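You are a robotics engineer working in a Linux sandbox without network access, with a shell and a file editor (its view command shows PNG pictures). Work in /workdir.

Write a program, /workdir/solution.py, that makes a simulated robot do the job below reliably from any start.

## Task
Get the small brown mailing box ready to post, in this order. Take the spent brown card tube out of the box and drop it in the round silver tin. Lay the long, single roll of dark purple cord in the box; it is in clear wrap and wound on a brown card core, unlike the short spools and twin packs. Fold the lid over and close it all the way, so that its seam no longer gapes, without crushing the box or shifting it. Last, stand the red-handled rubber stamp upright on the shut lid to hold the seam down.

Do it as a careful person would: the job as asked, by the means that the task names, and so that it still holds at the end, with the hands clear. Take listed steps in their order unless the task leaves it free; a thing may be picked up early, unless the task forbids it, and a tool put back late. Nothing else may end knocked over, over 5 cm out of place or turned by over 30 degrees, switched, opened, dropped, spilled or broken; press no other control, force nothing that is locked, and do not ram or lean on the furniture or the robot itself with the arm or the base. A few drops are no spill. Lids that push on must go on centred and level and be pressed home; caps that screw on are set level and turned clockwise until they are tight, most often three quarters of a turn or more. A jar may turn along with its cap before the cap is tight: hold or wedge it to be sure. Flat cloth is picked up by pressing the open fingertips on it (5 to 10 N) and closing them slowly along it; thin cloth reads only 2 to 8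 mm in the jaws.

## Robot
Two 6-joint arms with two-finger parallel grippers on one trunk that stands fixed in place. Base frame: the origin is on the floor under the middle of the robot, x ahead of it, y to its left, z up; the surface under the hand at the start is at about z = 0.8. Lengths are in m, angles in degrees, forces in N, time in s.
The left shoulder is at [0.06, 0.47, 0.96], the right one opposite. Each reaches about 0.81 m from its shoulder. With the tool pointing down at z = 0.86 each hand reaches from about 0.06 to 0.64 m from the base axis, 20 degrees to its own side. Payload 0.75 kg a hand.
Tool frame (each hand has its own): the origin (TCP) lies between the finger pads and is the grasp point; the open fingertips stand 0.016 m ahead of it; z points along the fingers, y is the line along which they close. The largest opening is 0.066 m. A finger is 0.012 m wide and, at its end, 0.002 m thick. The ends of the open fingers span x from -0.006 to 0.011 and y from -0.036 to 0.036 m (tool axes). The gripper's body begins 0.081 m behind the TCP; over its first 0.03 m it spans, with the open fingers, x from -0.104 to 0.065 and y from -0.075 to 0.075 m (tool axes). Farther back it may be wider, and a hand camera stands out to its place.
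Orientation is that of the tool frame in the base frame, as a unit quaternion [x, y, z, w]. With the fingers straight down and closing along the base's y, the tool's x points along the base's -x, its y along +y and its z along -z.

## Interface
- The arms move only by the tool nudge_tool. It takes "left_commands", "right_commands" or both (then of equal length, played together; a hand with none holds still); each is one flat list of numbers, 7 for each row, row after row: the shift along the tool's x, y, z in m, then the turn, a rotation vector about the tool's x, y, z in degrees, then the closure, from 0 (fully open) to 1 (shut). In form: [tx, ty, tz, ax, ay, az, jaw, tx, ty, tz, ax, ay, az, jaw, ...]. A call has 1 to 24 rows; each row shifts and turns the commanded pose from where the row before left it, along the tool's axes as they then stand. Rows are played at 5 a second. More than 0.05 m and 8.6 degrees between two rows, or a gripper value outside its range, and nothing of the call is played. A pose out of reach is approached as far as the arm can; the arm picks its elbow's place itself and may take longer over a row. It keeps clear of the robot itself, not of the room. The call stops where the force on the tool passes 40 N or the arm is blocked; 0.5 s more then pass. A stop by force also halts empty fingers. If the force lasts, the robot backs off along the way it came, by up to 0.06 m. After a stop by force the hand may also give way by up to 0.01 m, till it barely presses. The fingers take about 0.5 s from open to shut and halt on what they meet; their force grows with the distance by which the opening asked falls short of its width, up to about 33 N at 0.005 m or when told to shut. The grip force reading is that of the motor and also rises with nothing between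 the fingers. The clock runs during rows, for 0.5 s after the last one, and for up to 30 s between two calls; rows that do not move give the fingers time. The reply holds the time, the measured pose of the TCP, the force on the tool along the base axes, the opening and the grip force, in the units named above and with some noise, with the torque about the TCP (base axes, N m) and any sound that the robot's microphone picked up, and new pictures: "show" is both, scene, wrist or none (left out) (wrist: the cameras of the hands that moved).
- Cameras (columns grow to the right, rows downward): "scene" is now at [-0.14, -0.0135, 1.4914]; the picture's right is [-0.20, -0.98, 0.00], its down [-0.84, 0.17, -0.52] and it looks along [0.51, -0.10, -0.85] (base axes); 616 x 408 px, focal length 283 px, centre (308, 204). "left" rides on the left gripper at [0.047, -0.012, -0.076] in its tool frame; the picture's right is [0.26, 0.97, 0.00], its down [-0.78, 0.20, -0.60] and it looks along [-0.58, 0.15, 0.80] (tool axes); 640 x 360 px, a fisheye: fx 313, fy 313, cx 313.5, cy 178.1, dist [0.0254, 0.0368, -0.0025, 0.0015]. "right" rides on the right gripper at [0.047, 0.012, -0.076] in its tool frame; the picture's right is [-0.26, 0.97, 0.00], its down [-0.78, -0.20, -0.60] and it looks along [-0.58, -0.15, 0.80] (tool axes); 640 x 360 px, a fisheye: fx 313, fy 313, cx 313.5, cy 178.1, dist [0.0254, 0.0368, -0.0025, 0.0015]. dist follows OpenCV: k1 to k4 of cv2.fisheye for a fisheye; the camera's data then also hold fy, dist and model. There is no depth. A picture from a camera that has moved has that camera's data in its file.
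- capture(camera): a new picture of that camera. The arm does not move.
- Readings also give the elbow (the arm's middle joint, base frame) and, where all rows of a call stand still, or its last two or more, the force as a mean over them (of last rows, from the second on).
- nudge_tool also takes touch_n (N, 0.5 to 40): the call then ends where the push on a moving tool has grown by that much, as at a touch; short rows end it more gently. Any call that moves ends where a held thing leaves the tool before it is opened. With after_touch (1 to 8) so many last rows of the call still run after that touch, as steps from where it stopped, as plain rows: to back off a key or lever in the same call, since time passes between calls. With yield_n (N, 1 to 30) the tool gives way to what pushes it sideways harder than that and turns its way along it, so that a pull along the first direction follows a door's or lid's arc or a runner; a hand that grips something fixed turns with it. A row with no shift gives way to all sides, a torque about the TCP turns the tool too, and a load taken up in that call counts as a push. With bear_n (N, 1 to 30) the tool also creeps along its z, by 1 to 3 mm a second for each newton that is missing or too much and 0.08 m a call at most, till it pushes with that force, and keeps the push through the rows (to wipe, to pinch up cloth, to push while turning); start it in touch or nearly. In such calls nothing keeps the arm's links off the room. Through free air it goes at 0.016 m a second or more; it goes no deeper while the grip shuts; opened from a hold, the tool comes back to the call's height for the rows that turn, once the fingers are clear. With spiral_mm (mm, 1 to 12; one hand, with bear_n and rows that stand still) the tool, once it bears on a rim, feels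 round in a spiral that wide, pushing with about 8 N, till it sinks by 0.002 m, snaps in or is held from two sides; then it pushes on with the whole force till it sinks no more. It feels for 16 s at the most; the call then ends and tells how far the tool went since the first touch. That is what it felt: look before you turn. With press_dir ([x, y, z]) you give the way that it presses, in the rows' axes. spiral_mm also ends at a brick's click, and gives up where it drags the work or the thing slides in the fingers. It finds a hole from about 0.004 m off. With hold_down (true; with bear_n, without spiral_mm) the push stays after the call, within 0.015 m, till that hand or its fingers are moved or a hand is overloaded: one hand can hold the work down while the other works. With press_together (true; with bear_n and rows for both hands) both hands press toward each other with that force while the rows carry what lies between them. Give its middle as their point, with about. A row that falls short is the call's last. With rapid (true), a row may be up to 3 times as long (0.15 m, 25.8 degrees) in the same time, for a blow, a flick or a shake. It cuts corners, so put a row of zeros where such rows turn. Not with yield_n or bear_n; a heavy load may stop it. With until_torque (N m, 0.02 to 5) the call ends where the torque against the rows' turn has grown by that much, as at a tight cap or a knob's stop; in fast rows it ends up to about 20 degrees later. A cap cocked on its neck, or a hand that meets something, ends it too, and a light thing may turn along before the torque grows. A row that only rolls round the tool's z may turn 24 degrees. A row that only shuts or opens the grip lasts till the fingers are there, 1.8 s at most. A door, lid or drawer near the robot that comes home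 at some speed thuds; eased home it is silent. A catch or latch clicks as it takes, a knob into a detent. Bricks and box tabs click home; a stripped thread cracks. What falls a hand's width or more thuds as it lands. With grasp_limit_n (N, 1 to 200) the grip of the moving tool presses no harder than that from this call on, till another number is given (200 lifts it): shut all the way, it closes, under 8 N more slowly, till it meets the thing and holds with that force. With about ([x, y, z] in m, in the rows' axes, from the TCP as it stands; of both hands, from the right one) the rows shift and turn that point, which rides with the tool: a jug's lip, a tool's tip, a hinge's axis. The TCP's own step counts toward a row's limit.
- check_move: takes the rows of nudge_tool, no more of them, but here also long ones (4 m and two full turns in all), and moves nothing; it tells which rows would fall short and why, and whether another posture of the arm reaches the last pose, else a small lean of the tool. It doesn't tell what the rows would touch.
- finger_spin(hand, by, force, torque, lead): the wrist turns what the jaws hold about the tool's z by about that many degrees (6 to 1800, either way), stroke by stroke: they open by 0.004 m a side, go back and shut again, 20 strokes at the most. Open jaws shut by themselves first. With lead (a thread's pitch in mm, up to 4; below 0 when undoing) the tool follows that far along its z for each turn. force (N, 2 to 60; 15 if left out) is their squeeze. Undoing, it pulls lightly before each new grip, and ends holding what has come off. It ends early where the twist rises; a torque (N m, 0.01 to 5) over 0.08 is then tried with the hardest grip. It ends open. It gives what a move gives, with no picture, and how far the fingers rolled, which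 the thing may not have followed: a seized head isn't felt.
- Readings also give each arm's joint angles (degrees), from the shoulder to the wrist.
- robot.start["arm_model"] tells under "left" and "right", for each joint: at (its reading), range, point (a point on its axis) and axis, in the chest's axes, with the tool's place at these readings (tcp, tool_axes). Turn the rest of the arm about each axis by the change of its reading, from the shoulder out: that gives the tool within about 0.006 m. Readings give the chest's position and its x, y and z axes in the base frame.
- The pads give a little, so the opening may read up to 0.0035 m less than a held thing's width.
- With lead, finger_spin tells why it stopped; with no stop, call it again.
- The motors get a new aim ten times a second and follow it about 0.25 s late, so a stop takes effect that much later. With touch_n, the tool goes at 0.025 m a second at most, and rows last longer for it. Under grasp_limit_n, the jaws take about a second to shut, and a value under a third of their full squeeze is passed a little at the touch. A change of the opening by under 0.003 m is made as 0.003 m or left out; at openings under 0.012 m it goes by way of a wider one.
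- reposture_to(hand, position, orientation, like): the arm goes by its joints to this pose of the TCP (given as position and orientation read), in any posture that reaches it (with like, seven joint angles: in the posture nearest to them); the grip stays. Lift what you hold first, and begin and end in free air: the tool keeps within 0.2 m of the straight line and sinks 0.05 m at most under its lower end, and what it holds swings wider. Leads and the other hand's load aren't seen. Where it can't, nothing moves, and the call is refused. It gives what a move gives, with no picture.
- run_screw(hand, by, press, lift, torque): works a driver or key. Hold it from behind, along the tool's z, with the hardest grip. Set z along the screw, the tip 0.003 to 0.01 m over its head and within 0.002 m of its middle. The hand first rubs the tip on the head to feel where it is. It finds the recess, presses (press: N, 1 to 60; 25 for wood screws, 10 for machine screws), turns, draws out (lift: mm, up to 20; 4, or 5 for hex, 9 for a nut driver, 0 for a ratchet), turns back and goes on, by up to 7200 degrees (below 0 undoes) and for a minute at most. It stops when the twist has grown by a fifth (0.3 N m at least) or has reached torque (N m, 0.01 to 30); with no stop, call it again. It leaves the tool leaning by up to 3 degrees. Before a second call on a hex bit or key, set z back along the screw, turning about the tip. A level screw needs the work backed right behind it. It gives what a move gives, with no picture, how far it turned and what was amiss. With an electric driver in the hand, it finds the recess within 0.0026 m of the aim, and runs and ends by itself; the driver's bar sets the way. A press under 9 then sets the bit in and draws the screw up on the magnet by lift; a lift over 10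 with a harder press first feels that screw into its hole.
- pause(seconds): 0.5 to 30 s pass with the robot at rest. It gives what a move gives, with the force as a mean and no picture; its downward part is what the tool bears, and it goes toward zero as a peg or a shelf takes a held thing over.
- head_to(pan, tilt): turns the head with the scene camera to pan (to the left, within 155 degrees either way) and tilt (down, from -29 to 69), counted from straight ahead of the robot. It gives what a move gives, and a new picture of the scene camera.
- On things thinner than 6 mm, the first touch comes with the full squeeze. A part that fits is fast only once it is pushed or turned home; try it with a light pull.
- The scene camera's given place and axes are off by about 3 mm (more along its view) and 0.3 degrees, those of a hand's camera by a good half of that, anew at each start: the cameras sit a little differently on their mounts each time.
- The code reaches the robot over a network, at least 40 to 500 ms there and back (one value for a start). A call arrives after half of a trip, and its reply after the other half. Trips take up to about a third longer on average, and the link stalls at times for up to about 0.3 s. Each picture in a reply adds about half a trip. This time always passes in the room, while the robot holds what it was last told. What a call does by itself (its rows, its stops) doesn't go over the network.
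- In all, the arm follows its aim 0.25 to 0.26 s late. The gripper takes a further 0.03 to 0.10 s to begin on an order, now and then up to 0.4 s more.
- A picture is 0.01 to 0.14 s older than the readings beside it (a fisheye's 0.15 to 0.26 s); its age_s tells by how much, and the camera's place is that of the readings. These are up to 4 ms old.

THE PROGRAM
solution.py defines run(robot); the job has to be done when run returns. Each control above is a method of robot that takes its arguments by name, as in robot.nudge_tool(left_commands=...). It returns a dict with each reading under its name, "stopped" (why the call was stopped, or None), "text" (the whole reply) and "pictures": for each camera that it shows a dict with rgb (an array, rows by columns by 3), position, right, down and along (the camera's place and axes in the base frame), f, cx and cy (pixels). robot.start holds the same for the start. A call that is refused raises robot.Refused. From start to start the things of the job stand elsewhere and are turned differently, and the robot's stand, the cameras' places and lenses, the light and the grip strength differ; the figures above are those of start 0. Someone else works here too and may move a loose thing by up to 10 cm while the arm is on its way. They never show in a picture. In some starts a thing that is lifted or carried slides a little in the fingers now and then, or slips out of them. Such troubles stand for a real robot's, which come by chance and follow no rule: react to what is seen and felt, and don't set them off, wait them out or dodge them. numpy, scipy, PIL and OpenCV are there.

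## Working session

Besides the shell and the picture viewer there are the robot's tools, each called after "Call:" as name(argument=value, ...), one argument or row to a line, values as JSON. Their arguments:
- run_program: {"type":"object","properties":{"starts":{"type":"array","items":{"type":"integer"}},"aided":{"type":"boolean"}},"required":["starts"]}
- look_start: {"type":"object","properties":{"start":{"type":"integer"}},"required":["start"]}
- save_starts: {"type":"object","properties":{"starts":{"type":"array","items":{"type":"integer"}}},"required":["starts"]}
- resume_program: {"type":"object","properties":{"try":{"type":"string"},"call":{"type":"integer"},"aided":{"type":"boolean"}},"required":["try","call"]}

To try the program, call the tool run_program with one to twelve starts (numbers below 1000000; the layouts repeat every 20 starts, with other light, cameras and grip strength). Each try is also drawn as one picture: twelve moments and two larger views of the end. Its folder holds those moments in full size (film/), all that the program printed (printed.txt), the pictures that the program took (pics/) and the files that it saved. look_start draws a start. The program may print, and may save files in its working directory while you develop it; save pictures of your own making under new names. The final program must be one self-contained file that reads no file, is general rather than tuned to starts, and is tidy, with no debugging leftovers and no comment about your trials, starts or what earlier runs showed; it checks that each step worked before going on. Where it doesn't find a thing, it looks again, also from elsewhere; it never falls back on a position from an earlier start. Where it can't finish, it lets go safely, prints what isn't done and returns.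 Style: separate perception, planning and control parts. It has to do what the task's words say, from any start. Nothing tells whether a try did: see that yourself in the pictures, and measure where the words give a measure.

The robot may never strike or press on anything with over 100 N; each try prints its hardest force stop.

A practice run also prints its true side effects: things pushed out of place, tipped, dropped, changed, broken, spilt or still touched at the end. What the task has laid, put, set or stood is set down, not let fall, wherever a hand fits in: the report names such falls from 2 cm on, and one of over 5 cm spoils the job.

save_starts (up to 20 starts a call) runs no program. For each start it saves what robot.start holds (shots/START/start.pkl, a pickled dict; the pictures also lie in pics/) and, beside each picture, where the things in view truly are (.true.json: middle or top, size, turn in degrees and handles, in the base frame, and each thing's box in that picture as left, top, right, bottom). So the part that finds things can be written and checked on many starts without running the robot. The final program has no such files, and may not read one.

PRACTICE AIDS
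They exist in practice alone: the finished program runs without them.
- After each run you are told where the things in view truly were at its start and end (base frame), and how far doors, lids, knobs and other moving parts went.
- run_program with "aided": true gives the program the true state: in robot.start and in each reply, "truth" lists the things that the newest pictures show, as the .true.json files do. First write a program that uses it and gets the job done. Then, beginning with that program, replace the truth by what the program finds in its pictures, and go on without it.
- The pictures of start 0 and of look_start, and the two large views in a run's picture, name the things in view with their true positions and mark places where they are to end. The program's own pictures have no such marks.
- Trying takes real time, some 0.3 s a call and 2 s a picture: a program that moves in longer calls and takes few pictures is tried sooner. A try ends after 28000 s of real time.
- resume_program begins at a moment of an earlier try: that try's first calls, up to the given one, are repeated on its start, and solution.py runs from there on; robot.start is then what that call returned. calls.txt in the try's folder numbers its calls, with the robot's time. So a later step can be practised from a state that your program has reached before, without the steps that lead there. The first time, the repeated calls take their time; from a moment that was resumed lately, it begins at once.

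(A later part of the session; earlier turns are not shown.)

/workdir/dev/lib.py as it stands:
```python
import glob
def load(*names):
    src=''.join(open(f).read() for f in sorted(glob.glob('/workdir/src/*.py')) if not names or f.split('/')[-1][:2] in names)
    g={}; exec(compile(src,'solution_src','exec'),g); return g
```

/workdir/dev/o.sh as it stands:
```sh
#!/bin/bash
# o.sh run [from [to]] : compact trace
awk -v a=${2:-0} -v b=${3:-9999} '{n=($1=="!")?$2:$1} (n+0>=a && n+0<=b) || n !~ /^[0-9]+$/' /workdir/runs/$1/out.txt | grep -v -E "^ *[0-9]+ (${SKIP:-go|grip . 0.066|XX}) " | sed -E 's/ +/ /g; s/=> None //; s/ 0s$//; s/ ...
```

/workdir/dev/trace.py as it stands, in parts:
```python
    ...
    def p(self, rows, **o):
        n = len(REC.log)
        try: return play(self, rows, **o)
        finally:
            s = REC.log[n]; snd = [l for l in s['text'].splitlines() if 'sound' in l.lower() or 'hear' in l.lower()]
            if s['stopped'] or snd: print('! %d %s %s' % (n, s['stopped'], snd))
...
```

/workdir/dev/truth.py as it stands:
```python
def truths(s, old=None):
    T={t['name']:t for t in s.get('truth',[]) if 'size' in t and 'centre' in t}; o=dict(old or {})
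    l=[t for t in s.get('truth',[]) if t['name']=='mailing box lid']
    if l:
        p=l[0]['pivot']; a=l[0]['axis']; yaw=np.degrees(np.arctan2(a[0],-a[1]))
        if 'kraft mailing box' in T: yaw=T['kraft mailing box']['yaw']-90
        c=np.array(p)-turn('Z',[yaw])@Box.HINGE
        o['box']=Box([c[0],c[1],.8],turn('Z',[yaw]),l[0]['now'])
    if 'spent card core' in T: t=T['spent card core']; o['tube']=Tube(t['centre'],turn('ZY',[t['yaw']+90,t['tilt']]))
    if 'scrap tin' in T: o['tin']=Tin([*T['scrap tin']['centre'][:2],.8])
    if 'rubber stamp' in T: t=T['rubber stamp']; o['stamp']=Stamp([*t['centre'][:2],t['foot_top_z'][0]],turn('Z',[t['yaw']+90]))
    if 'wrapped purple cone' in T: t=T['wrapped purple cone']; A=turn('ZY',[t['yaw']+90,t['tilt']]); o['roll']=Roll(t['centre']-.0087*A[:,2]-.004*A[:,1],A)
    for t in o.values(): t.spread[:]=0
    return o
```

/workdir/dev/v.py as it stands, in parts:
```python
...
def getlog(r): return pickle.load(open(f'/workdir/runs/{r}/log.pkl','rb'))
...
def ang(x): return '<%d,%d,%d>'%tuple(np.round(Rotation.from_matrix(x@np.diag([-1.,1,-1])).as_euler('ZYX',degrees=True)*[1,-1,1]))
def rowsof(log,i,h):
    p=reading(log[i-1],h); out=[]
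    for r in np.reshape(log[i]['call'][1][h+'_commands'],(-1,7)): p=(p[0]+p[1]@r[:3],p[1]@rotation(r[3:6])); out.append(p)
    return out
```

Call:
run_program(
  starts=[160,161,162,165,166,168,175,177],
  aided=true,
)

```text
start 160: the program ran to its end; ended at 438 s after 193 calls; force stops 0; side effects: none; picture: runs/027_start160/film.png
truly, at the start (base frame, m): spent card core middle [0.39, 0.0, 0.825], turned -90.0 degrees; scrap tin top [0.449, -0.274, 0.804], turned -103.0 degrees; wrapped purple cone middle [0.444, 0.176, 0.815], turned -90.0 degrees; mailing box top [0.39, 0.0, 0.804], turned 90.0 degrees; mailing box lid middle [0.318, 0.0, 0.901], turned to 110.0 degrees (shut 0.0, open 115.0); rubber stamp middle [0.276, -0.201, 0.839], turned -111.0 degrees; mailing box top top [0.314, 0.0, 0.905], turned 90.0 degrees; kraft mailing box middle [0.39, 0.0, 0.821], turned 90.0 degrees; scrap tin middle [0.449, -0.274, 0.825], turned -103.0 degrees; bench scale tare button middle [0.544, -0.255, 0.819], slid to -0.0 (shut 0.0, open 0.002); prussian blue cord spool middle [0.603, 0.118, 0.922], turned -90.0 degrees; whale-fall blue cord spool middle [0.603, 0.089, 0.922], turned -90.0 degrees; iceland blue cord spool middle [0.603, 0.148, 0.922], turned -90.0 degrees; navy twin pack middle [0.562, -0.06, 0.814], turned -93.0 degrees; jade blue cord spool middle [0.603, 0.059, 0.922], turned -90.0 degrees; wave blue cord spool middle [0.632, 0.118, 0.956], turned -90.0 degrees
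truly, at the end (base frame, m): spent card core middle [0.44, -0.275, 0.825], turned -164.0 degrees; scrap tin top [0.446, -0.273, 0.804], turned -102.0 degrees; wrapped purple cone middle [0.403, 0.001, 0.818], turned -178.0 degrees; mailing box top [0.402, 0.013, 0.804], turned 90.0 degrees; mailing box lid middle [0.411, 0.013, 0.842], turned to -0.0 degrees (shut 0.0, open 115.0); rubber stamp middle [0.276, -0.201, 0.839], turned -111.0 degrees; mailing box top top [0.417, 0.013, 0.844], turned 90.0 degrees; sponge middle [0.32, -0.6, 0.816]; scrap tin middle [0.446, -0.273, 0.825], turned -102.0 degrees; empty bobbin middle [0.535, 0.545, 0.822], turned 110.0 degrees; empty bobbin middle [0.525, 0.59, 0.822], turned 70.0 degrees; wrapped ivory spool middle [0.554, 0.444, 0.814], turned 46.0 degrees; wrapped coral spool middle [0.538, 0.336, 0.814], turned 72.0 degrees; wrapped lilac spool middle [0.527, 0.292, 0.814], turned 174.0 degrees; red cord sample sachet middle [0.55, -0.565, 0.801], turned -86.0 degrees; blue cord cone middle [0.605, 0.5, 0.862], turned -90.0 degrees
truly, parts that move: mailing box lid turns from 0 (shut) to 115 (open) degrees: 110 at the start, -0 to 114.3 on the way, -0 at the end; bench scale tare button slides from 0 (shut) to 2 (open) mm: -0 at the start, -0 to -0 on the way, -0 at the end; spray bottle trigger turns from 0 (shut) to 20 (open) degrees: -0 at the start, -0 to -0 on the way, -0 at the end
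Not done: stand the stamp on the lid.

start 161: the program ran to its end; ended at 318 s after 119 calls; force stops 0; side effects: none; picture: runs/027_start161/film.png
truly, at the start (base frame, m): spent card core middle [0.39, 0.0, 0.825], turned -90.0 degrees; scrap tin top [0.327, -0.153, 0.804], turned 58.0 degrees; wrapped purple cone middle [0.444, 0.176, 0.815], turned -90.0 degrees; mailing box top [0.39, 0.0, 0.804], turned 90.0 degrees; mailing box lid middle [0.318, 0.0, 0.901], turned to 110.0 degrees (shut 0.0, open 115.0); rubber stamp middle [0.267, -0.297, 0.839], turned 113.0 degrees; mailing box top top [0.314, 0.0, 0.905], turned 90.0 degrees; scrap tin middle [0.327, -0.153, 0.825], turned 58.0 degrees; kraft mailing box middle [0.39, 0.0, 0.821], turned 90.0 degrees; bench scale tare button middle [0.544, -0.255, 0.819], slid to -0.0 (shut 0.0, open 0.002); navy twin pack middle [0.562, -0.06, 0.814], turned -93.0 degrees; whale-fall blue cord spool middle [0.603, 0.089, 0.922], turned -90.0 degrees; prussian blue cord spool middle [0.603, 0.118, 0.922], turned -90.0 degrees; jade blue cord spool middle [0.603, 0.059, 0.922], turned -90.0 degrees; iceland blue cord spool middle [0.603, 0.148, 0.922], turned -90.0 degrees; kraft sample tray middle [0.62, 0.08, 0.944], turned -90.0 degrees
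truly, at the end (base frame, m): spent card core middle [0.322, -0.157, 0.825], turned -166.0 degrees; scrap tin top [0.327, -0.153, 0.804], turned 58.0 degrees; mailing box lid middle [0.405, -0.014, 0.842], turned to -0.0 degrees (shut 0.0, open 115.0); rubber stamp middle [0.267, -0.297, 0.839], turned 113.0 degrees; mailing box top top [0.411, -0.015, 0.844], turned 85.0 degrees; sponge middle [0.32, -0.6, 0.816]; scrap tin middle [0.327, -0.153, 0.825], turned 58.0 degrees; empty bobbin middle [0.535, 0.545, 0.822], turned 110.0 degrees; spray bottle trigger middle [0.388, -0.807, 1.025], turned to -0.0 degrees (shut 0.0, open 20.0); empty bobbin middle [0.525, 0.59, 0.822], turned 70.0 degrees; wrapped ivory spool middle [0.554, 0.443, 0.814], turned 46.0 degrees; wrapped coral spool middle [0.538, 0.336, 0.814], turned 72.0 degrees; wrapped lilac spool middle [0.527, 0.291, 0.814], turned 174.0 degrees; red cord sample sachet middle [0.55, -0.565, 0.801], turned -86.0 degrees; blue cord cone middle [0.605, 0.5, 0.862], turned -90.0 degrees; blossom twin pack middle [0.585, 0.389, 0.814], turned -52.0 degrees
truly, parts that move: mailing box lid turns from 0 (shut) to 115 (open) degrees: 110 at the start, -0 to 114.6 on the way, -0 at the end; bench scale tare button slides from 0 (shut) to 2 (open) mm: -0 at the start, -0 to -0 on the way, -0 at the end; spray bottle trigger turns from 0 (shut) to 20 (open) degrees: -0 at the start, -0 to -0 on the way, -0 at the end
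Not done: stand the stamp on the lid.

start 162: the program ran to its end; ended at 159 s after 54 calls; force stops 0; side effects: none; picture: runs/027_start162/film.png
truly, at the start (base frame, m): spent card core middle [0.39, 0.0, 0.825], turned -90.0 degrees; scrap tin top [0.303, -0.207, 0.804], turned -32.0 degrees; wrapped purple cone middle [0.444, 0.176, 0.815], turned -90.0 degrees; mailing box top [0.39, 0.0, 0.804], turned 90.0 degrees; mailing box lid middle [0.318, 0.0, 0.901], turned to 110.0 degrees (shut 0.0, open 115.0); rubber stamp middle [0.41, -0.277, 0.839], turned -136.0 degrees; mailing box top top [0.314, 0.0, 0.905], turned 90.0 degrees; scrap tin middle [0.303, -0.207, 0.825], turned -32.0 degrees; kraft mailing box middle [0.39, 0.0, 0.821], turned 90.0 degrees; bench scale tare button middle [0.544, -0.255, 0.819], slid to -0.0 (shut 0.0, open 0.002); whale-fall blue cord spool middle [0.603, 0.089, 0.922], turned -90.0 degrees; prussian blue cord spool middle [0.603, 0.118, 0.922], turned -90.0 degrees; navy twin pack middle [0.562, -0.06, 0.814], turned -93.0 degrees; jade blue cord spool middle [0.603, 0.059, 0.922], turned -90.0 degrees; iceland blue cord spool middle [0.603, 0.148, 0.922], turned -90.0 degrees; kraft sample tray middle [0.62, 0.08, 0.944], turned -90.0 degrees
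truly, at the end (base frame, m): spent card core middle [0.3, -0.212, 0.825], turned -165.0 degrees; scrap tin top [0.303, -0.207, 0.804], turned -32.0 degrees; wrapped purple cone middle [0.451, 0.091, 0.822], turned 101.0 degrees; mailing box lid middle [0.313, -0.004, 0.901], turned to 110.2 degrees (shut 0.0, open 115.0); rubber stamp middle [0.41, -0.277, 0.839], turned -136.0 degrees; mailing box top top [0.309, -0.004, 0.905], turned 92.0 degrees; sponge middle [0.32, -0.6, 0.816]; scrap tin middle [0.303, -0.207, 0.825], turned -32.0 degrees; wrapped ivory spool middle [0.554, 0.444, 0.814], turned 46.0 degrees; wrapped coral spool middle [0.538, 0.336, 0.814], turned 72.0 degrees; wrapped lilac spool middle [0.527, 0.292, 0.814], turned 174.0 degrees; red cord sample sachet middle [0.55, -0.565, 0.801], turned -86.0 degrees; blue cord cone middle [0.605, 0.5, 0.862], turned -90.0 degrees; blossom twin pack middle [0.585, 0.389, 0.814], turned -52.0 degrees; green cord sample sachet middle [0.54, -0.645, 0.801], turned -96.0 degrees; bench scale tare button middle [0.544, -0.255, 0.819], slid to -0.0 (shut 0.0, open 0.002)
truly, parts that move: mailing box lid turns from 0 (shut) to 115 (open) degrees: 110 at the start, 110 to 110.2 on the way, 110.2 at the end; bench scale tare button slides from 0 (shut) to 2 (open) mm: -0 at the start, -0 to -0 on the way, -0 at the end; spray bottle trigger turns from 0 (shut) to 20 (open) degrees: -0 at the start, -0 to -0 on the way, -0 at the end
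Stopped: there is no room to set the roll of cord down.
Not done: lay the roll of cord in the box; close the lid; stand the stamp on the lid.

start 165: the program ran to its end; ended at 267 s after 122 calls; force stops 0; side effects: none; picture: runs/027_start165/film.png
truly, at the start (base frame, m): spent card core middle [0.39, 0.1, 0.825], turned -90.0 degrees; scrap tin top [0.412, -0.088, 0.804], turned -139.0 degrees; wrapped purple cone middle [0.444, 0.276, 0.815], turned -90.0 degrees; mailing box top [0.39, 0.1, 0.804], turned 90.0 degrees; mailing box lid middle [0.318, 0.1, 0.901], turned to 110.0 degrees (shut 0.0, open 115.0); rubber stamp middle [0.3, -0.183, 0.839], turned 72.0 degrees; mailing box top top [0.314, 0.1, 0.905], turned 90.0 degrees; scrap tin middle [0.412, -0.088, 0.825], turned -139.0 degrees; kraft mailing box middle [0.39, 0.1, 0.821], turned 90.0 degrees; whale-fall blue cord spool middle [0.603, 0.189, 0.922], turned -90.0 degrees; prussian blue cord spool middle [0.603, 0.218, 0.922], turned -90.0 degrees; jade blue cord spool middle [0.603, 0.159, 0.922], turned -90.0 degrees; iceland blue cord spool middle [0.603, 0.248, 0.922], turned -90.0 degrees; bench scale tare button middle [0.544, -0.155, 0.819], slid to -0.0 (shut 0.0, open 0.002); moonlight blue cord spool middle [0.632, 0.188, 0.956], turned -90.0 degrees; wave blue cord spool middle [0.632, 0.218, 0.956], turned -90.0 degrees
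truly, at the end (base frame, m): spent card core middle [0.415, -0.089, 0.825], turned -43.0 degrees; scrap tin top [0.413, -0.084, 0.804], turned -140.0 degrees; mailing box top [0.391, 0.102, 0.804], turned 90.0 degrees; mailing box lid middle [0.4, 0.102, 0.842], turned to -0.0 degrees (shut 0.0, open 115.0); rubber stamp middle [0.3, -0.183, 0.839], turned 72.0 degrees; mailing box top top [0.406, 0.102, 0.844], turned 90.0 degrees; sponge middle [0.32, -0.5, 0.816]; spray bottle trigger middle [0.388, -0.707, 1.025], turned to -0.0 degrees (shut 0.0, open 20.0); spray bottle middle [0.42, -0.725, 0.935], turned -30.0 degrees; wrapped lilac spool middle [0.527, 0.391, 0.814], turned 174.0 degrees; wrapped coral spool middle [0.538, 0.436, 0.814], turned 72.0 degrees; red cord sample sachet middle [0.55, -0.465, 0.801], turned -86.0 degrees; green cord sample sachet middle [0.54, -0.545, 0.801], turned -96.0 degrees; wrapped ivory spool middle [0.554, 0.543, 0.814], turned 46.0 degrees; blossom twin pack middle [0.585, 0.489, 0.814], turned -52.0 degrees; yellow cord sample sachet middle [0.55, -0.625, 0.801], turned -81.0 degrees
truly, parts that move: mailing box lid turns from 0 (shut) to 115 (open) degrees: 110 at the start, -0 to 110.7 on the way, -0 at the end; bench scale tare button slides from 0 (shut) to 2 (open) mm: -0 at the start, -0 to -0 on the way, -0 at the end; spray bottle trigger turns from 0 (shut) to 20 (open) degrees: -0 at the start, -0 to -0 on the way, -0 at the end
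! 83 stopped in row 14 (left hand): the held thing left the tool; the commanded pose is now the measured one []
Not done: stand the stamp on the lid.

start 166: the program ran to its end; ended at 422 s after 161 calls; force stops 0; side effects: none; picture: runs/027_start166/film.png
truly, at the start (base frame, m): spent card core middle [0.39, 0.0, 0.825], turned -90.0 degrees; scrap tin top [0.44, -0.137, 0.804], turned 20.0 degrees; wrapped purple cone middle [0.444, 0.176, 0.815], turned -90.0 degrees; mailing box top [0.39, 0.0, 0.804], turned 90.0 degrees; mailing box lid middle [0.318, 0.0, 0.901], turned to 110.0 degrees (shut 0.0, open 115.0); rubber stamp middle [0.296, -0.259, 0.839], turned -105.0 degrees; mailing box top top [0.314, 0.0, 0.905], turned 90.0 degrees; scrap tin middle [0.44, -0.137, 0.825], turned 20.0 degrees; kraft mailing box middle [0.39, 0.0, 0.821], turned 90.0 degrees; bench scale tare button middle [0.544, -0.255, 0.819], slid to -0.0 (shut 0.0, open 0.002); navy twin pack middle [0.562, -0.06, 0.814], turned -93.0 degrees; prussian blue cord spool middle [0.603, 0.118, 0.922], turned -90.0 degrees; whale-fall blue cord spool middle [0.603, 0.089, 0.922], turned -90.0 degrees; iceland blue cord spool middle [0.603, 0.148, 0.922], turned -90.0 degrees; jade blue cord spool middle [0.603, 0.059, 0.922], turned -90.0 degrees; wave blue cord spool middle [0.632, 0.118, 0.956], turned -90.0 degrees
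truly, at the end (base frame, m): spent card core middle [0.448, -0.132, 0.815], turned 134.0 degrees; mailing box lid middle [0.404, -0.011, 0.842], turned to -0.0 degrees (shut 0.0, open 115.0); rubber stamp middle [0.296, -0.259, 0.839], turned -105.0 degrees; mailing box top top [0.41, -0.012, 0.844], turned 86.0 degrees; sponge middle [0.32, -0.6, 0.816]; spray bottle trigger middle [0.388, -0.807, 1.025], turned to -0.0 degrees (shut 0.0, open 20.0); wrapped ivory spool middle [0.554, 0.443, 0.814], turned 46.0 degrees; wrapped coral spool middle [0.538, 0.336, 0.814], turned 72.0 degrees; wrapped lilac spool middle [0.527, 0.291, 0.814], turned 174.0 degrees; red cord sample sachet middle [0.55, -0.565, 0.801], turned -86.0 degrees; blue cord cone middle [0.605, 0.5, 0.862], turned -90.0 degrees; blossom twin pack middle [0.585, 0.389, 0.814], turned -52.0 degrees; green cord sample sachet middle [0.54, -0.645, 0.801], turned -96.0 degrees; scrap tin middle [0.44, -0.137, 0.825], turned 20.0 degrees
truly, parts that move: mailing box lid turns from 0 (shut) to 115 (open) degrees: 110 at the start, -0 to 113 on the way, -0 at the end; bench scale tare button slides from 0 (shut) to 2 (open) mm: -0 at the start, -0 to -0 on the way, -0 at the end; spray bottle trigger turns from 0 (shut) to 20 (open) degrees: -0 at the start, -0 to -0 on the way, -0 at the end
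! 52 None ['heard: thud']
! 104 stopped in row 7 (left hand): the held thing left the tool; the commanded pose is now the measured one []
Not done: stand the stamp on the lid.

start 168: the program ran to its end; ended at 312 s after 146 calls; force stops 0; side effects: none; picture: runs/027_start168/film.png
truly, at the start (base frame, m): spent card core middle [0.39, 0.1, 0.825], turned -90.0 degrees; scrap tin top [0.444, -0.169, 0.804], turned 177.0 degrees; wrapped purple cone middle [0.444, 0.276, 0.815], turned -90.0 degrees; mailing box top [0.39, 0.1, 0.804], turned 90.0 degrees; mailing box lid middle [0.318, 0.1, 0.901], turned to 110.0 degrees (shut 0.0, open 115.0); rubber stamp middle [0.266, -0.222, 0.839], turned 49.0 degrees; mailing box top top [0.314, 0.1, 0.905], turned 90.0 degrees; scrap tin middle [0.444, -0.169, 0.825], turned 177.0 degrees; kraft mailing box middle [0.39, 0.1, 0.821], turned 90.0 degrees; bench scale tare button middle [0.544, -0.155, 0.819], slid to -0.0 (shut 0.0, open 0.002); prussian blue cord spool middle [0.603, 0.218, 0.922], turned -90.0 degrees; whale-fall blue cord spool middle [0.603, 0.189, 0.922], turned -90.0 degrees; iceland blue cord spool middle [0.603, 0.248, 0.922], turned -90.0 degrees; jade blue cord spool middle [0.603, 0.159, 0.922], turned -90.0 degrees; wave blue cord spool middle [0.632, 0.218, 0.956], turned -90.0 degrees; moonlight blue cord spool middle [0.632, 0.188, 0.956], turned -90.0 degrees
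truly, at the end (base frame, m): spent card core middle [0.436, -0.173, 0.825], turned -164.0 degrees; scrap tin top [0.444, -0.169, 0.804], turned 177.0 degrees; mailing box lid middle [0.448, 0.107, 0.842], turned to -0.0 degrees (shut 0.0, open 115.0); rubber stamp middle [0.266, -0.222, 0.839], turned 49.0 degrees; mailing box top top [0.454, 0.107, 0.844], turned 91.0 degrees; sponge middle [0.32, -0.5, 0.816]; spray bottle trigger middle [0.388, -0.707, 1.025], turned to -0.0 degrees (shut 0.0, open 20.0); spray bottle middle [0.42, -0.725, 0.935], turned -30.0 degrees; wrapped lilac spool middle [0.527, 0.392, 0.814], turned 174.0 degrees; wrapped coral spool middle [0.538, 0.436, 0.814], turned 72.0 degrees; red cord sample sachet middle [0.55, -0.465, 0.801], turned -86.0 degrees; green cord sample sachet middle [0.54, -0.545, 0.801], turned -96.0 degrees; wrapped ivory spool middle [0.554, 0.544, 0.814], turned 46.0 degrees; scrap tin middle [0.444, -0.169, 0.825], turned 177.0 degrees; blossom twin pack middle [0.585, 0.489, 0.814], turned -52.0 degrees; empty bobbin middle [0.535, 0.645, 0.822], turned 110.0 degrees
truly, parts that move: mailing box lid turns from 0 (shut) to 115 (open) degrees: 110 at the start, -0 to 115 on the way, -0 at the end; bench scale tare button slides from 0 (shut) to 2 (open) mm: -0 at the start, -0 to -0 on the way, -0 at the end; spray bottle trigger turns from 0 (shut) to 20 (open) degrees: -0 at the start, -0 to -0 on the way, -0 at the end; printer power switch turns from -12 (shut) to 12 (open) degrees: -12 at the start, -12 to -12 on the way, -12 at the end
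! 138 None ['heard: thud']
Not done: stand the stamp on the lid.

start 175: the program ran to its end; ended at 480 s after 202 calls; force stops 0; side effects: none; picture: runs/027_start175/film.png
truly, at the start (base frame, m): spent card core middle [0.39, 0.05, 0.825], turned -90.0 degrees; scrap tin top [0.296, -0.128, 0.804], turned -77.0 degrees; wrapped purple cone middle [0.444, 0.226, 0.815], turned -90.0 degrees; mailing box top [0.39, 0.05, 0.804], turned 90.0 degrees; mailing box lid middle [0.318, 0.05, 0.901], turned to 110.0 degrees (shut 0.0, open 115.0); rubber stamp middle [0.394, -0.27, 0.839], turned 16.0 degrees; mailing box top top [0.314, 0.05, 0.905], turned 90.0 degrees; scrap tin middle [0.296, -0.128, 0.825], turned -77.0 degrees; kraft mailing box middle [0.39, 0.05, 0.821], turned 90.0 degrees; whale-fall blue cord spool middle [0.603, 0.139, 0.922], turned -90.0 degrees; jade blue cord spool middle [0.603, 0.109, 0.922], turned -90.0 degrees; prussian blue cord spool middle [0.603, 0.168, 0.922], turned -90.0 degrees; iceland blue cord spool middle [0.603, 0.198, 0.922], turned -90.0 degrees; moonlight blue cord spool middle [0.632, 0.138, 0.956], turned -90.0 degrees; kraft sample tray middle [0.62, 0.13, 0.944], turned -90.0 degrees; wave blue cord spool middle [0.632, 0.168, 0.956], turned -90.0 degrees
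truly, at the end (base frame, m): spent card core middle [0.3, -0.121, 0.815], turned 149.0 degrees; scrap tin top [0.296, -0.128, 0.804], turned -77.0 degrees; mailing box top [0.369, 0.07, 0.804], turned 91.0 degrees; mailing box lid middle [0.378, 0.07, 0.842], turned to -0.0 degrees (shut 0.0, open 115.0); rubber stamp middle [0.394, -0.27, 0.839], turned 16.0 degrees; mailing box top top [0.384, 0.07, 0.844], turned 91.0 degrees; sponge middle [0.32, -0.55, 0.816]; spray bottle trigger middle [0.388, -0.757, 1.025], turned to -0.0 degrees (shut 0.0, open 20.0); scrap tin middle [0.296, -0.128, 0.825], turned -77.0 degrees; wrapped coral spool middle [0.538, 0.386, 0.814], turned 72.0 degrees; wrapped lilac spool middle [0.527, 0.341, 0.814], turned 174.0 degrees; red cord sample sachet middle [0.55, -0.515, 0.801], turned -86.0 degrees; wrapped ivory spool middle [0.554, 0.493, 0.814], turned 46.0 degrees; spray bottle middle [0.42, -0.775, 0.935], turned -30.0 degrees; green cord sample sachet middle [0.54, -0.595, 0.801], turned -96.0 degrees; blossom twin pack middle [0.585, 0.439, 0.814], turned -52.0 degrees
truly, parts that move: mailing box lid turns from 0 (shut) to 115 (open) degrees: 110 at the start, -0 to 111.2 on the way, -0 at the end; bench scale tare button slides from 0 (shut) to 2 (open) mm: -0 at the start, -0 to -0 on the way, -0 at the end; spray bottle trigger turns from 0 (shut) to 20 (open) degrees: -0 at the start, -0 to -0 on the way, -0 at the end
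! 59 stopped in row 4 (left hand): the held thing left the tool; the commanded pose is now the measured one []
! 74 stopped in row 4 (left hand): the held thing left the tool; the commanded pose is now the measured one []
! 90 stopped in row 4 (left hand): the held thing left the tool; the commanded pose is now the measured one []
! 132 stopped in row 1 (left hand): the held thing left the tool; the commanded pose is now the measured one []
! 164 stopped in row 4 (left hand): the held thing left the tool; the commanded pose is now the measured one []
! 194 None ['heard: thud']
Not done: stand the stamp on the lid.

start 177: the program ran to its end; ended at 297 s after 134 calls; force stops 0; side effects: none; picture: runs/027_start177/film.png
truly, at the start (base frame, m): spent card core middle [0.39, 0.05, 0.825], turned -90.0 degrees; scrap tin top [0.417, -0.159, 0.804], turned 1.0 degrees; wrapped purple cone middle [0.444, 0.226, 0.815], turned -90.0 degrees; mailing box top [0.39, 0.05, 0.804], turned 90.0 degrees; mailing box lid middle [0.318, 0.05, 0.901], turned to 110.0 degrees (shut 0.0, open 115.0); rubber stamp middle [0.346, -0.078, 0.839], turned 81.0 degrees; mailing box top top [0.314, 0.05, 0.905], turned 90.0 degrees; scrap tin middle [0.417, -0.159, 0.825], turned 1.0 degrees; kraft mailing box middle [0.39, 0.05, 0.821], turned 90.0 degrees; prussian blue cord spool middle [0.603, 0.168, 0.922], turned -90.0 degrees; whale-fall blue cord spool middle [0.603, 0.139, 0.922], turned -90.0 degrees; iceland blue cord spool middle [0.603, 0.198, 0.922], turned -90.0 degrees; jade blue cord spool middle [0.603, 0.109, 0.922], turned -90.0 degrees; wave blue cord spool middle [0.632, 0.168, 0.956], turned -90.0 degrees; moonlight blue cord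 spool middle [0.632, 0.138, 0.956], turned -90.0 degrees; sea blue cord spool middle [0.632, 0.197, 0.956], turned -90.0 degrees
truly, at the end (base frame, m): spent card core middle [0.411, -0.164, 0.825], turned -137.0 degrees; scrap tin top [0.417, -0.159, 0.804], turned 1.0 degrees; mailing box lid middle [0.4, 0.053, 0.842], turned to -0.0 degrees (shut 0.0, open 115.0); rubber stamp middle [0.346, -0.078, 0.839], turned 81.0 degrees; mailing box top top [0.406, 0.053, 0.844], turned 91.0 degrees; sponge middle [0.32, -0.55, 0.816]; spray bottle trigger middle [0.388, -0.757, 1.025], turned to -0.0 degrees (shut 0.0, open 20.0); wrapped coral spool middle [0.538, 0.386, 0.814], turned 72.0 degrees; wrapped lilac spool middle [0.527, 0.342, 0.814], turned 174.0 degrees; wrapped ivory spool middle [0.554, 0.494, 0.814], turned 46.0 degrees; red cord sample sachet middle [0.55, -0.515, 0.801], turned -86.0 degrees; spray bottle middle [0.42, -0.775, 0.935], turned -30.0 degrees; scrap tin middle [0.417, -0.159, 0.825], turned 1.0 degrees; green cord sample sachet middle [0.54, -0.595, 0.801], turned -96.0 degrees; blossom twin pack middle [0.585, 0.439, 0.814], turned -52.0 degrees; blue cord cone middle [0.605, 0.55, 0.862], turned -90.0 degrees
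truly, parts that move: mailing box lid turns from 0 (shut) to 115 (open) degrees: 110 at the start, -0 to 110.4 on the way, -0 at the end; bench scale tare button slides from 0 (shut) to 2 (open) mm: -0 at the start, -0 to -0 on the way, -0 at the end; spray bottle trigger turns from 0 (shut) to 20 (open) degrees: -0 at the start, -0 to -0 on the way, -0 at the end
! 126 None ['heard: thud']
Not done: stand the stamp on the lid.
```

```bash
cd /workdir; SKIP='find_in_hand|has_moved' bash dev/o.sh 027_start162 28 72 | sed -E 's/ e\[[^]]*\]//; s/ [0-9]+s$//' | grep -v "^ [0-9]* grip L .066"; grep -n "left\|right" runs/027_start162/calls.txt | head -0
```

```text
 28 find => S(.88 Box[.3942 -.0004] yaw -.1 lid 112.0)
 28 align => S(.99 Box[.3944 -0] yaw -.1 lid 110.3) d[4 7 3]
 29 travel L ([.42 .169 .915] <0,-10,0>)
 30 find => S(.68 Roll[.438 .1758 .8149] z[1 .01 -0]) d[0 -0 0]
 30 plan_move => T(9.4 L ([.436 .176 .82] <1,18,0>) -> ([.393 .002 .828] <-87,18,-8>) Box)
 31 travel L ([.424 .176 .858] <1,18,0>)
 31 settle L ([.424 .176 .858] <1,18,0>) .004 => True at [.4246 .1737 .8581] w.066 F[13 -12 -4] s[-.2 -0 .2 .7 -.1 -.5]
 32 align => S(.06 Roll[.4385 .1758 .8149] z[1 .01 -0]) d[-6 0 -2]
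 32 pick L Roll ([.436 .176 .82] <1,18,0>) 0 => False
 33 travel L ([.42 .176 .915] <1,-10,0>)
 34 find => S(.25 Roll[.4143 .0946 .8399] z[-.02 -.83 .55]) d[-0 0 -0]
 35 travel L ([.22 .45 1.05] <0,0,0>)
 36 find => S(.97 Roll[.4368 .1026 .8152] z[1 .01 -0])
 37 travel L ([.388 .079 .954] <-45,-6,0>)
 38 align => S(.92 Box[.3946 0] yaw -.3 lid 109.0) d[-2 -2 3]
 38 find => S(.78 Roll[.4381 .1026 .8151] z[-1 -.05 0]) d[-0 0 -0]
 38 plan_move => T(15.1 L ([.458 .105 .824] <-177,10,8>) -> ([.4 .143 .824] <0,10,0>) None)
 39 grip L .054 at [.383 .0742 .9546] w.053 F[-9 12 -2] s[-.5 .2 -.6 .4 .2 -.4]
 41 travel L ([.464 .111 .863] <-177,10,8>)
 42 go L ([.464 .111 .863] <-177,10,8>) .006 => True at [.4634 .1098 .8625] w.053 F[7 -6 -2] s[-.1 0 -.3 .5 -.2 -.1]
 42 settle L ([.464 .111 .863] <-177,10,8>) .004 => True at [.4634 .1098 .8625] w.053 F[7 -6 -2] s[-.1 0 -.3 .5 -.2 -.1]
 43 align => S(.76 Roll[.4375 .1029 .8151] z[-1 -.04 0]) d[6 -4 0]
 44 go L ([.462 .108 .848] <-177,10,8>) .006 => True at [.4629 .1083 .851] w.053 F[6 -5 5] s[-.1 .2 -.3 .3 -.1 -.2]
 45 go L ([.462 .108 .848] <-177,10,8>) .006 => True at [.4618 .1084 .8477] w.053 F[-1 3 3] s[-0 .2 -.3 .3 -0 -.3]
 45 settle L ([.462 .108 .848] <-177,10,8>) => True at [.4618 .1084 .8477] w.053 F[-1 3 3] s[-0 .2 -.3 .3 -0 -.3]
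 46 go L ([.458 .105 .832] <-177,10,8>) => True at [.4577 .1031 .8321] w.053 F[6 -3 5] s[.1 0 .1 .2 -.2 -.2]
 47 bear_down L .023 3 at [.4575 .1025 .8233] w.053 F[1 -0 6] s[0 0 0 0 0 0]
 47 feel_floor L .800 => True at [.4575 .1025 .8214] w.053 F[1 -0 6] s[0 0 0 0 0 0]
 48 grip L 0 28.000 at [.4571 .1025 .821] w.030 F[-5 5 4] s[0 0 0 0 0 0]
 49 rise L .025 => True at [.4577 .1018 .8473] w.030 F[-3 2 -10] s[-0 -0 .2 .2 -.1 -.1]
 49 pick L Roll ([.458 .105 .824] <-177,10,8>) 1 => True
 49 put L <-178,11,7> => False
 49 put L <-178,11,7> => False
 49 put L <-178,11,7> => False
 49 put L <-178,11,7> => False
Stopped: there is no room to set the roll of cord down.
 49 put L <-178,11,7> => False
 49 put L <-178,11,7> => False
 49 put L <-178,11,7> => False
 49 put L <-178,11,7> => False
 50 bear_down L .060 3 at [.4609 .1011 .8222] w.029 F[8 -7 11] s[0 0 0 0 0 0]
 51 grip L .050 at [.4607 .0965 .824] w.049 F[6 -6 8] s[0 0 0 0 0 0]
 52 rise L .060 => True at [.4618 .0975 .8821] w.050 F[-3 3 -9] s[-0 0 -.2 -.3 .4 0]
 54 travel L ([.22 .45 1.05] <0,0,0>)
Not done: lay the roll of cord in the box; close the lid; stand the stamp on the lid.
```

```bash
cd /workdir; cat > dev/c.sh <<'E'
#!/bin/bash
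SKIP='go|travel|settle|rise|bear_down|feel_floor|find_in_hand|has_moved|grip \w+ 0.0[3-6][0-9]|note_slip|put_aside' bash /workdir/dev/o.sh "$@" | grep -v "find => S(.* Tin" | sed -E 's/ e\[[^]]*\]//; s/ [0-9]+s$//; s/ F\[.*//; s/; the commanded.*//; s/ d\[-?0 -?0 -?0\]//; s/pick (.) Roll .*\) /pick \1 /'
E
bash dev/c.sh 027_start168 40 140; echo; bash dev/c.sh 027_start175 40 190
```

```text
 40 grip L 0 28.000 at [.4335 .2715 .8183] w.042
 41 pick L 0 => True
 44 align => S(.17 Box[.3836 .0999] yaw .5 lid 107.3) d[-0 1 -1]
 45 find => S(.72 Box[.3841 .1005] yaw .6 lid 110.7)
 48 DROP at [.393 .108 .887]
 50 find => S(.75 Box[.3836 .1002] yaw .4 lid 111.5)
 54 align => S(.84 Box[.3835 .0998] yaw .9 lid 113.4) d[-1 -1 -2]
 54 find => S(.91 Roll[.3901 .1198 .8189] z[-.01 1 0])
 54 plan_move => T(20.7 L ([.38 .117 .831] <-89,-14,-16>) -> ([.382 .239 .824] <-19,-13,0>) None)
 57 align => S(.90 Roll[.3901 .1198 .8189] z[-.02 1 0]) d[-0 -1 -3]
 62 grip L 0 28.000 at [.3791 .1159 .8324] w.039
 63 pick L 0 => True
 70 lower L ([.383 .24 .825] <-88,-13,-17>) => False
 77 lower L ([.383 .24 .825] <-88,-13,-17>) => False
 84 lower L ([.383 .24 .825] <-88,-13,-17>) => False
 91 lower L ([.383 .24 .825] <-88,-13,-17>) => False
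 98 lower L ([.383 .24 .825] <-88,-13,-17>) => False
 98 put L <-90,-15,-17> => False
 105 lower L ([.278 .239 .825] <-80,-13,17>) => True
 107 put L <-88,-13,-17> => True
 111 tip_over L
 113 find => S(.97 Roll[.2887 .2435 .815] z[-.11 .99 0])
 113 plan_move => T(12.5 L ([.289 .244 .82] <96,-6,0>) -> ([.377 .099 .829] <-91,-6,-16>) Box)
 115 align => S(.90 Roll[.2885 .2434 .815] z[-.12 .99 0]) d[5 -1 0]
 119 grip L 0 28.000 at [.29 .2435 .817] w.044
 120 pick L 0 => True
 123 align => S(.01 Box[.3833 .1001] yaw .7 lid 107.3) d[6 -4 -2]
 124 find => S(.66 Box[.4269 .1085] yaw 1.9 lid 115.2)
 126 align => S(.00 Box[.4269 .1085] yaw 1.9 lid 107.3) d[-0 0 -3]
 127 find => S(.86 Box[.4272 .1089] yaw 2.1 lid 115.5)
 129 lower L ([.429 .109 .827] <-89,-6,-8>) => True
 131 put L <-91,-6,-16> => True
 134 align => S(.66 Box[.427 .1081] yaw 1.8 lid 106.9) d[-2 1 -2]
 134 find => S(.77 Roll[.4228 .1092 .819] z[-.05 1 0])
 135 grip L 0 5 at [.4255 .1413 .9604] w.000
! 138 None ['heard: thud']
Not done: stand the stamp on the lid.

 41 align => S(.04 Box[.3891 .0514] yaw 1.3 lid 110.2) d[-3 2 -7]
 42 find => S(.80 Box[.3909 .0505] yaw .5 lid 111.6)
 45 DROP at [.405 .067 .887]
 47 find => S(.81 Box[.3898 .0509] yaw 1.0 lid 111.1)
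 51 align => S(.83 Box[.3892 .0513] yaw .6 lid 108.8) d[0 -3 2]
 51 find => S(.89 Roll[.3919 .0599 .819] z[-.01 1 0])
 51 plan_move => T(19.6 L ([.393 .06 .828] <-89,2,-8>) -> ([.388 .052 .83] <-88,2,-8>) Box)
 55 align => S(1.00 Roll[.3919 .0602 .819] z[-.02 1 0]) d[-4 -6 -1]
 58 grip L 0 28.000 at [.3932 .0594 .8258] w.043
! 59 stopped in row 4 (L hand): the held thing L the tool
 62 find => S(.84 Box[.3894 .0504] yaw .7 lid 111.3)
 66 align => S(.82 Box[.3892 .0512] yaw .7 lid 108.6) d[0 -3 3]
 66 find => S(.92 Roll[.3839 .0577 .819] z[0 1 0])
 66 plan_move => T(20.3 L ([.38 .058 .83] <-90,2,-16>) -> ([.388 .052 .83] <-88,2,-8>) Box)
 69 align => S(.96 Roll[.3841 .0577 .819] z[0 1 0]) d[-4 -4 -1]
 73 grip L 0 28.000 at [.3799 .0583 .8286] w.045
! 74 stopped in row 4 (L hand): the held thing L the tool
 77 find => S(.81 Box[.3878 .0499] yaw .5 lid 112.2)
 81 align => S(.85 Box[.389 .0514] yaw .8 lid 108.4) d[2 -3 3]
 81 find => S(.89 Roll[.3746 .0538 .8202] z[-.01 .99 .15])
 81 plan_move => T(24.6 L ([.377 .072 .832] <-89,2,-16>) -> ([.383 .071 .83] <-86,10,-16>) Box)
 84 align => S(.86 Roll[.3747 .054 .8202] z[0 .99 .15]) d[-1 -3 -1]
 89 grip L 0 28.000 at [.3768 .0717 .8365] w.037
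! 90 stopped in row 4 (L hand): the held thing L the tool
 93 find => S(.84 Box[.3857 .0503] yaw .8 lid 111.2)
 97 align => S(.73 Box[.3889 .0522] yaw .4 lid 110.4) d[1 -5 3]
 97 find => S(.59 Roll[.359 .0476 .8191] z[.06 1 0])
 97 plan_move => T(inf None None -> None Box)
 97 plan_nudge => (L ([.35 .054 .84] <-135,34,-16>) [.033 -.009 0])
 98 grip L 0 at [.3893 .0887 .9596] w.000
 100 align => S(.71 Roll[.3594 .0477 .8191] z[.08 1 0]) d[-7 -2 -3]
 106 nudge Roll => True
 109 align => S(.22 Box[.3893 .0514] yaw .9 lid 122.5) d[-10 -1 -0]
 110 find => S(.80 Box[.3704 .0711] yaw 2.0 lid 111.7)
 110 find => S(.57 Roll[.3344 .0568 .8191] z[.04 1 -0])
 110 plan_move => T(inf None None -> None Box)
 110 plan_nudge => (L ([.332 .061 .84] <-135,34,-16>) [.027 -.007 0])
 111 grip L 0 at [.3826 .0788 .9512] w.000
 114 align => S(.59 Roll[.3343 .0566 .8191] z[.02 1 -0]) d[4 7 -12]
 120 nudge Roll => True
 123 align => S(.86 Box[.3703 .0718] yaw 1.7 lid 110.5) d[1 -7 1]
 123 find => S(.69 Roll[.367 .0752 .819] z[-.27 .96 0])
 123 plan_move => T(19.2 L ([.363 .073 .83] <-75,-6,-16>) -> ([.37 .07 .83] <-89,-6,-8>) Box)
 126 align => S(.91 Roll[.3671 .0755 .819] z[-.27 .96 0]) d[-3 -5 -0]
 130 grip L 0 28.000 at [.3637 .0703 .8392] w.036
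 131 pick L 0 => True
! 132 stopped in row 1 (L hand): the held thing L the tool
 135 find => S(.84 Box[.3702 .071] yaw 2.2 lid 112.0)
 139 align => S(.86 Box[.3705 .0711] yaw 1.9 lid 109.6) d[1 -5 4]
 139 find => S(.77 Roll[.3523 .0713 .8189] z[-.27 .96 0])
 139 plan_move => T(31.0 R ([.366 .052 .826] <-74,-30,-8>) -> ([.372 .049 .829] <-92,-29,-8>) Box)
 144 align => S(.75 Roll[.3521 .0714 .8189] z[-.27 .96 0]) d[6 1 10]
 144 pick R 0 => False
 148 align => S(.95 Box[.37 .0703] yaw 2.3 lid 111.1) d[0 0 -1]
 148 find => S(.49 Roll[.3491 .0809 .822] z[-.24 .96 -.12]) d[0 0 1]
 150 find => S(.04 Roll[.566 .1831 .8152] z[-.63 .78 0])
 151 find => S(.00 Roll[.5658 .1849 .8152] z[-.62 .79 0])
 152 find => S(-.04 Roll[.206 .0611 .8152] z[-0 1 0])
 154 find => S(.82 Roll[.3513 .067 .8205] z[-.3 .94 .16])
 156 align => S(.87 Box[.3704 .0712] yaw 2.4 lid 111.9) d[0 -3 0]
 156 find => S(.58 Roll[.3564 .0547 .8191] z[-.25 .97 0])
 156 plan_move => T(28.1 L ([.37 .058 .826] <-75,-6,-8>) -> ([.37 .07 .83] <-89,-6,-8>) Box)
 159 align => S(.62 Roll[.3564 .055 .8191] z[-.25 .97 0]) d[-4 -5 1]
 163 grip L 0 28.000 at [.3702 .058 .8262] w.040
! 164 stopped in row 4 (L hand): the held thing L the tool
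 167 find => S(.84 Box[.3701 .0714] yaw 2.4 lid 112.2)
 171 align => S(.88 Box[.3706 .0711] yaw 1.8 lid 109.4) d[1 -5 3]
 171 find => S(.80 Roll[.3516 .0692 .8206] z[-.38 .92 .12])
 171 plan_move => T(25.8 L ([.365 .073 .827] <-67,-14,-8>) -> ([.37 .07 .83] <-89,-7,-8>) Box)
 174 align => S(.86 Roll[.3516 .0695 .8206] z[-.38 .91 .12]) d[-4 -7 1]
 179 grip L 0 28.000 at [.3662 .073 .8364] w.035
 180 pick L 1 => True
 182 align => S(.18 Box[.3704 .0713] yaw 1.7 lid 110.2) d[-1 -6 -2]
 183 find => S(.84 Box[.3699 .0727] yaw 2.2 lid 110.5)
 185 lower L ([.373 .071 .839] <-89,-6,-8>) => True
 187 put L <-89,-7,-8> => True
 190 align => S(.86 Box[.3705 .071] yaw 1.7 lid 109.9) d[2 -4 3]
 190 find => S(.75 Roll[.366 .0695 .819] z[-.04 1 0])
Not done: stand the stamp on the lid.
```

```bash
cd /workdir; SKIP='find_in_hand|has_moved' bash dev/o.sh 027_start168 119 125 | sed -E 's/ e\[[^]]*\]//; s/ [0-9]+s$//'; cd dev; cat hist.py | head -30; python3 hist.py box 027_start168; cat > t1.py <<'E'
from v import *
log=getlog('027_start168')
for i in (121,122,123):
    if log[i]['call'][0]=='nudge_tool':
        print(i,[(p[0].round(3).tolist(),ang(p[1])) for p in rowsof(log,i,'left')][::3],log[i]['left_elbow'],log[i]['left_joint angles'])
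E
python3 t1.py
```

```text
 119 grip L 0 28.000 at [.29 .2435 .817] w.044 F[1 2 7] s[0 0 0 0 0 0]
 120 rise L .025 => True at [.2901 .2447 .8406] w.044 F[1 2 -12] s[0 -.2 .1 -.4 -.2 .2]
 120 pick L Roll ([.289 .244 .82] <96,-6,0>) 0 => True
 122 travel L ([.393 .1 .885] <-91,-6,-16>)
 123 align => S(.01 Box[.3833 .1001] yaw .7 lid 107.3) d[6 -4 -2]
 124 find => S(.66 Box[.4269 .1085] yaw 1.9 lid 115.2)
 125 travel L ([.447 .109 .885] <-89,-6,-8>)
Not done: stand the stamp on the lid.
from v import *
N={'kraft mailing box':'box','spent card core':'tube','scrap tin':'tin','rubber stamp':'stamp','wrapped purple cone':'roll'}
def hist(r,only=None):
    log=getlog(r); last={}; out=[]
    for i,s in enumerate(log):
        for t in s.get('truth',[]):
            if t['name'] in N and 'centre' in t: n=N[t['name']]; v=np.r_[np.array(t['centre'])*1e3,t['yaw'],t['tilt']]
            elif t['name']=='mailing box lid': n='lid'; v=np.array([t['now']])
            else: continue
            if only and n not in only: continue
            if n not in last or (abs(v-last[n][1])[:3]).max()>1.5: out.append('%s%s %s %s'%('%d-'%last[n][0] if n in last else '',i,n,v.round().astype(int))) if n in last else 0; last[n]=[i,v]
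            else: last[n][0]=i
    print(r,re.sub(r' +',' ',' | '.join(out)))
import re
def slides(r):
    log=getlog(r); out=[]
    for h in ('left','right'):
        last=None
        for i,s in enumerate(log):
            c=s['call'][1]; jaw=c[h+'_commands'][-1] if h+'_commands' in c else None
            if jaw is not None and jaw<1: last=None
            if jaw!=1: continue
            p=reading(s,h)
            for t in s.get('truth',[]):
                if t['name'] in N and 'centre' in t and N[t['name']] in('tube','roll','stamp'):
                    q=(t['centre']-p[0])@p[1]*1e3; a=turn('ZY',[t['yaw']+90,t['tilt']])[:,2]@p[1]
                    if np.linalg.norm(q)<45 or (last and last[0]==t['name']):
                        if last and last[0]==t['name'] and np.linalg.norm(q-last[1])>3 and np.linalg.norm(last[1])<45: out.append('%d %s %s>%s'%(i,N[t['name']],last[1].round().astype(int),q.round().astype(int)))
                        last=(t['name'],q)
    print(r,'slides:',re.sub(r' +',' ',' | '.join(out)))
027_start168 60-61 box [392 100 824 90 4] | 61-62 box [391 100 821 90 0] | 62-63 box [390 102 821 91 0] | 63-64 box [390 115 821 92 0] | 65-66 box [389 108 821 91 0] | 99-100 box [424 108 836 91 17] | 100-101 box [434 108 821 91 0] | 129-130 box [436 108 821 91 0] | 135-136 box [438 108 821 91 0]
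121 [([0.289, 0.241, 0.853], '<97,-7,1>'), ([0.289, 0.24, 0.889], '<96,-7,1>'), ([0.288, 0.24, 0.925], '<96,-8,1>'), ([0.288, 0.239, 0.961], '<96,-8,1>'), ([0.296, 0.227, 0.984], '<86,-7,2>'), ([0.311, 0.207, 0.989], '<67,-7,2>'), ([0.326, 0.189, 0.987], '<49,-8,2>'), ([0.34, 0.172, 0.986], '<30,-9,1>')] [0.157, 0.38, 1.236] [43.0, 14.4, 0.0, 83.7, 8.4, 84.7, 59.2]
122 [([0.351, 0.157, 0.997], '<11,-9,-2>'), ([0.362, 0.143, 0.995], '<-8,-9,-4>'), ([0.372, 0.129, 0.993], '<-27,-9,-7>'), ([0.38, 0.117, 0.991], '<-46,-9,-10>'), ([0.387, 0.107, 0.982], '<-65,-7,-13>'), ([0.388, 0.105, 0.942], '<-71,-6,-14>'), ([0.388, 0.106, 0.906], '<-71,-6,-14>'), ([0.393, 0.099, 0.882], '<-83,-4,-15>')] [0.2432, 0.2899, 1.126] [44.6, 45.8, 0.0, 54.1, 9.4, 94.1, -48.2]
123 [([0.396, 0.093, 0.884], '<-93,-2,-17>')] [0.2432, 0.2899, 1.126] [44.6, 45.8, 0.0, 54.0, 9.4, 94.2, -48.2]
```

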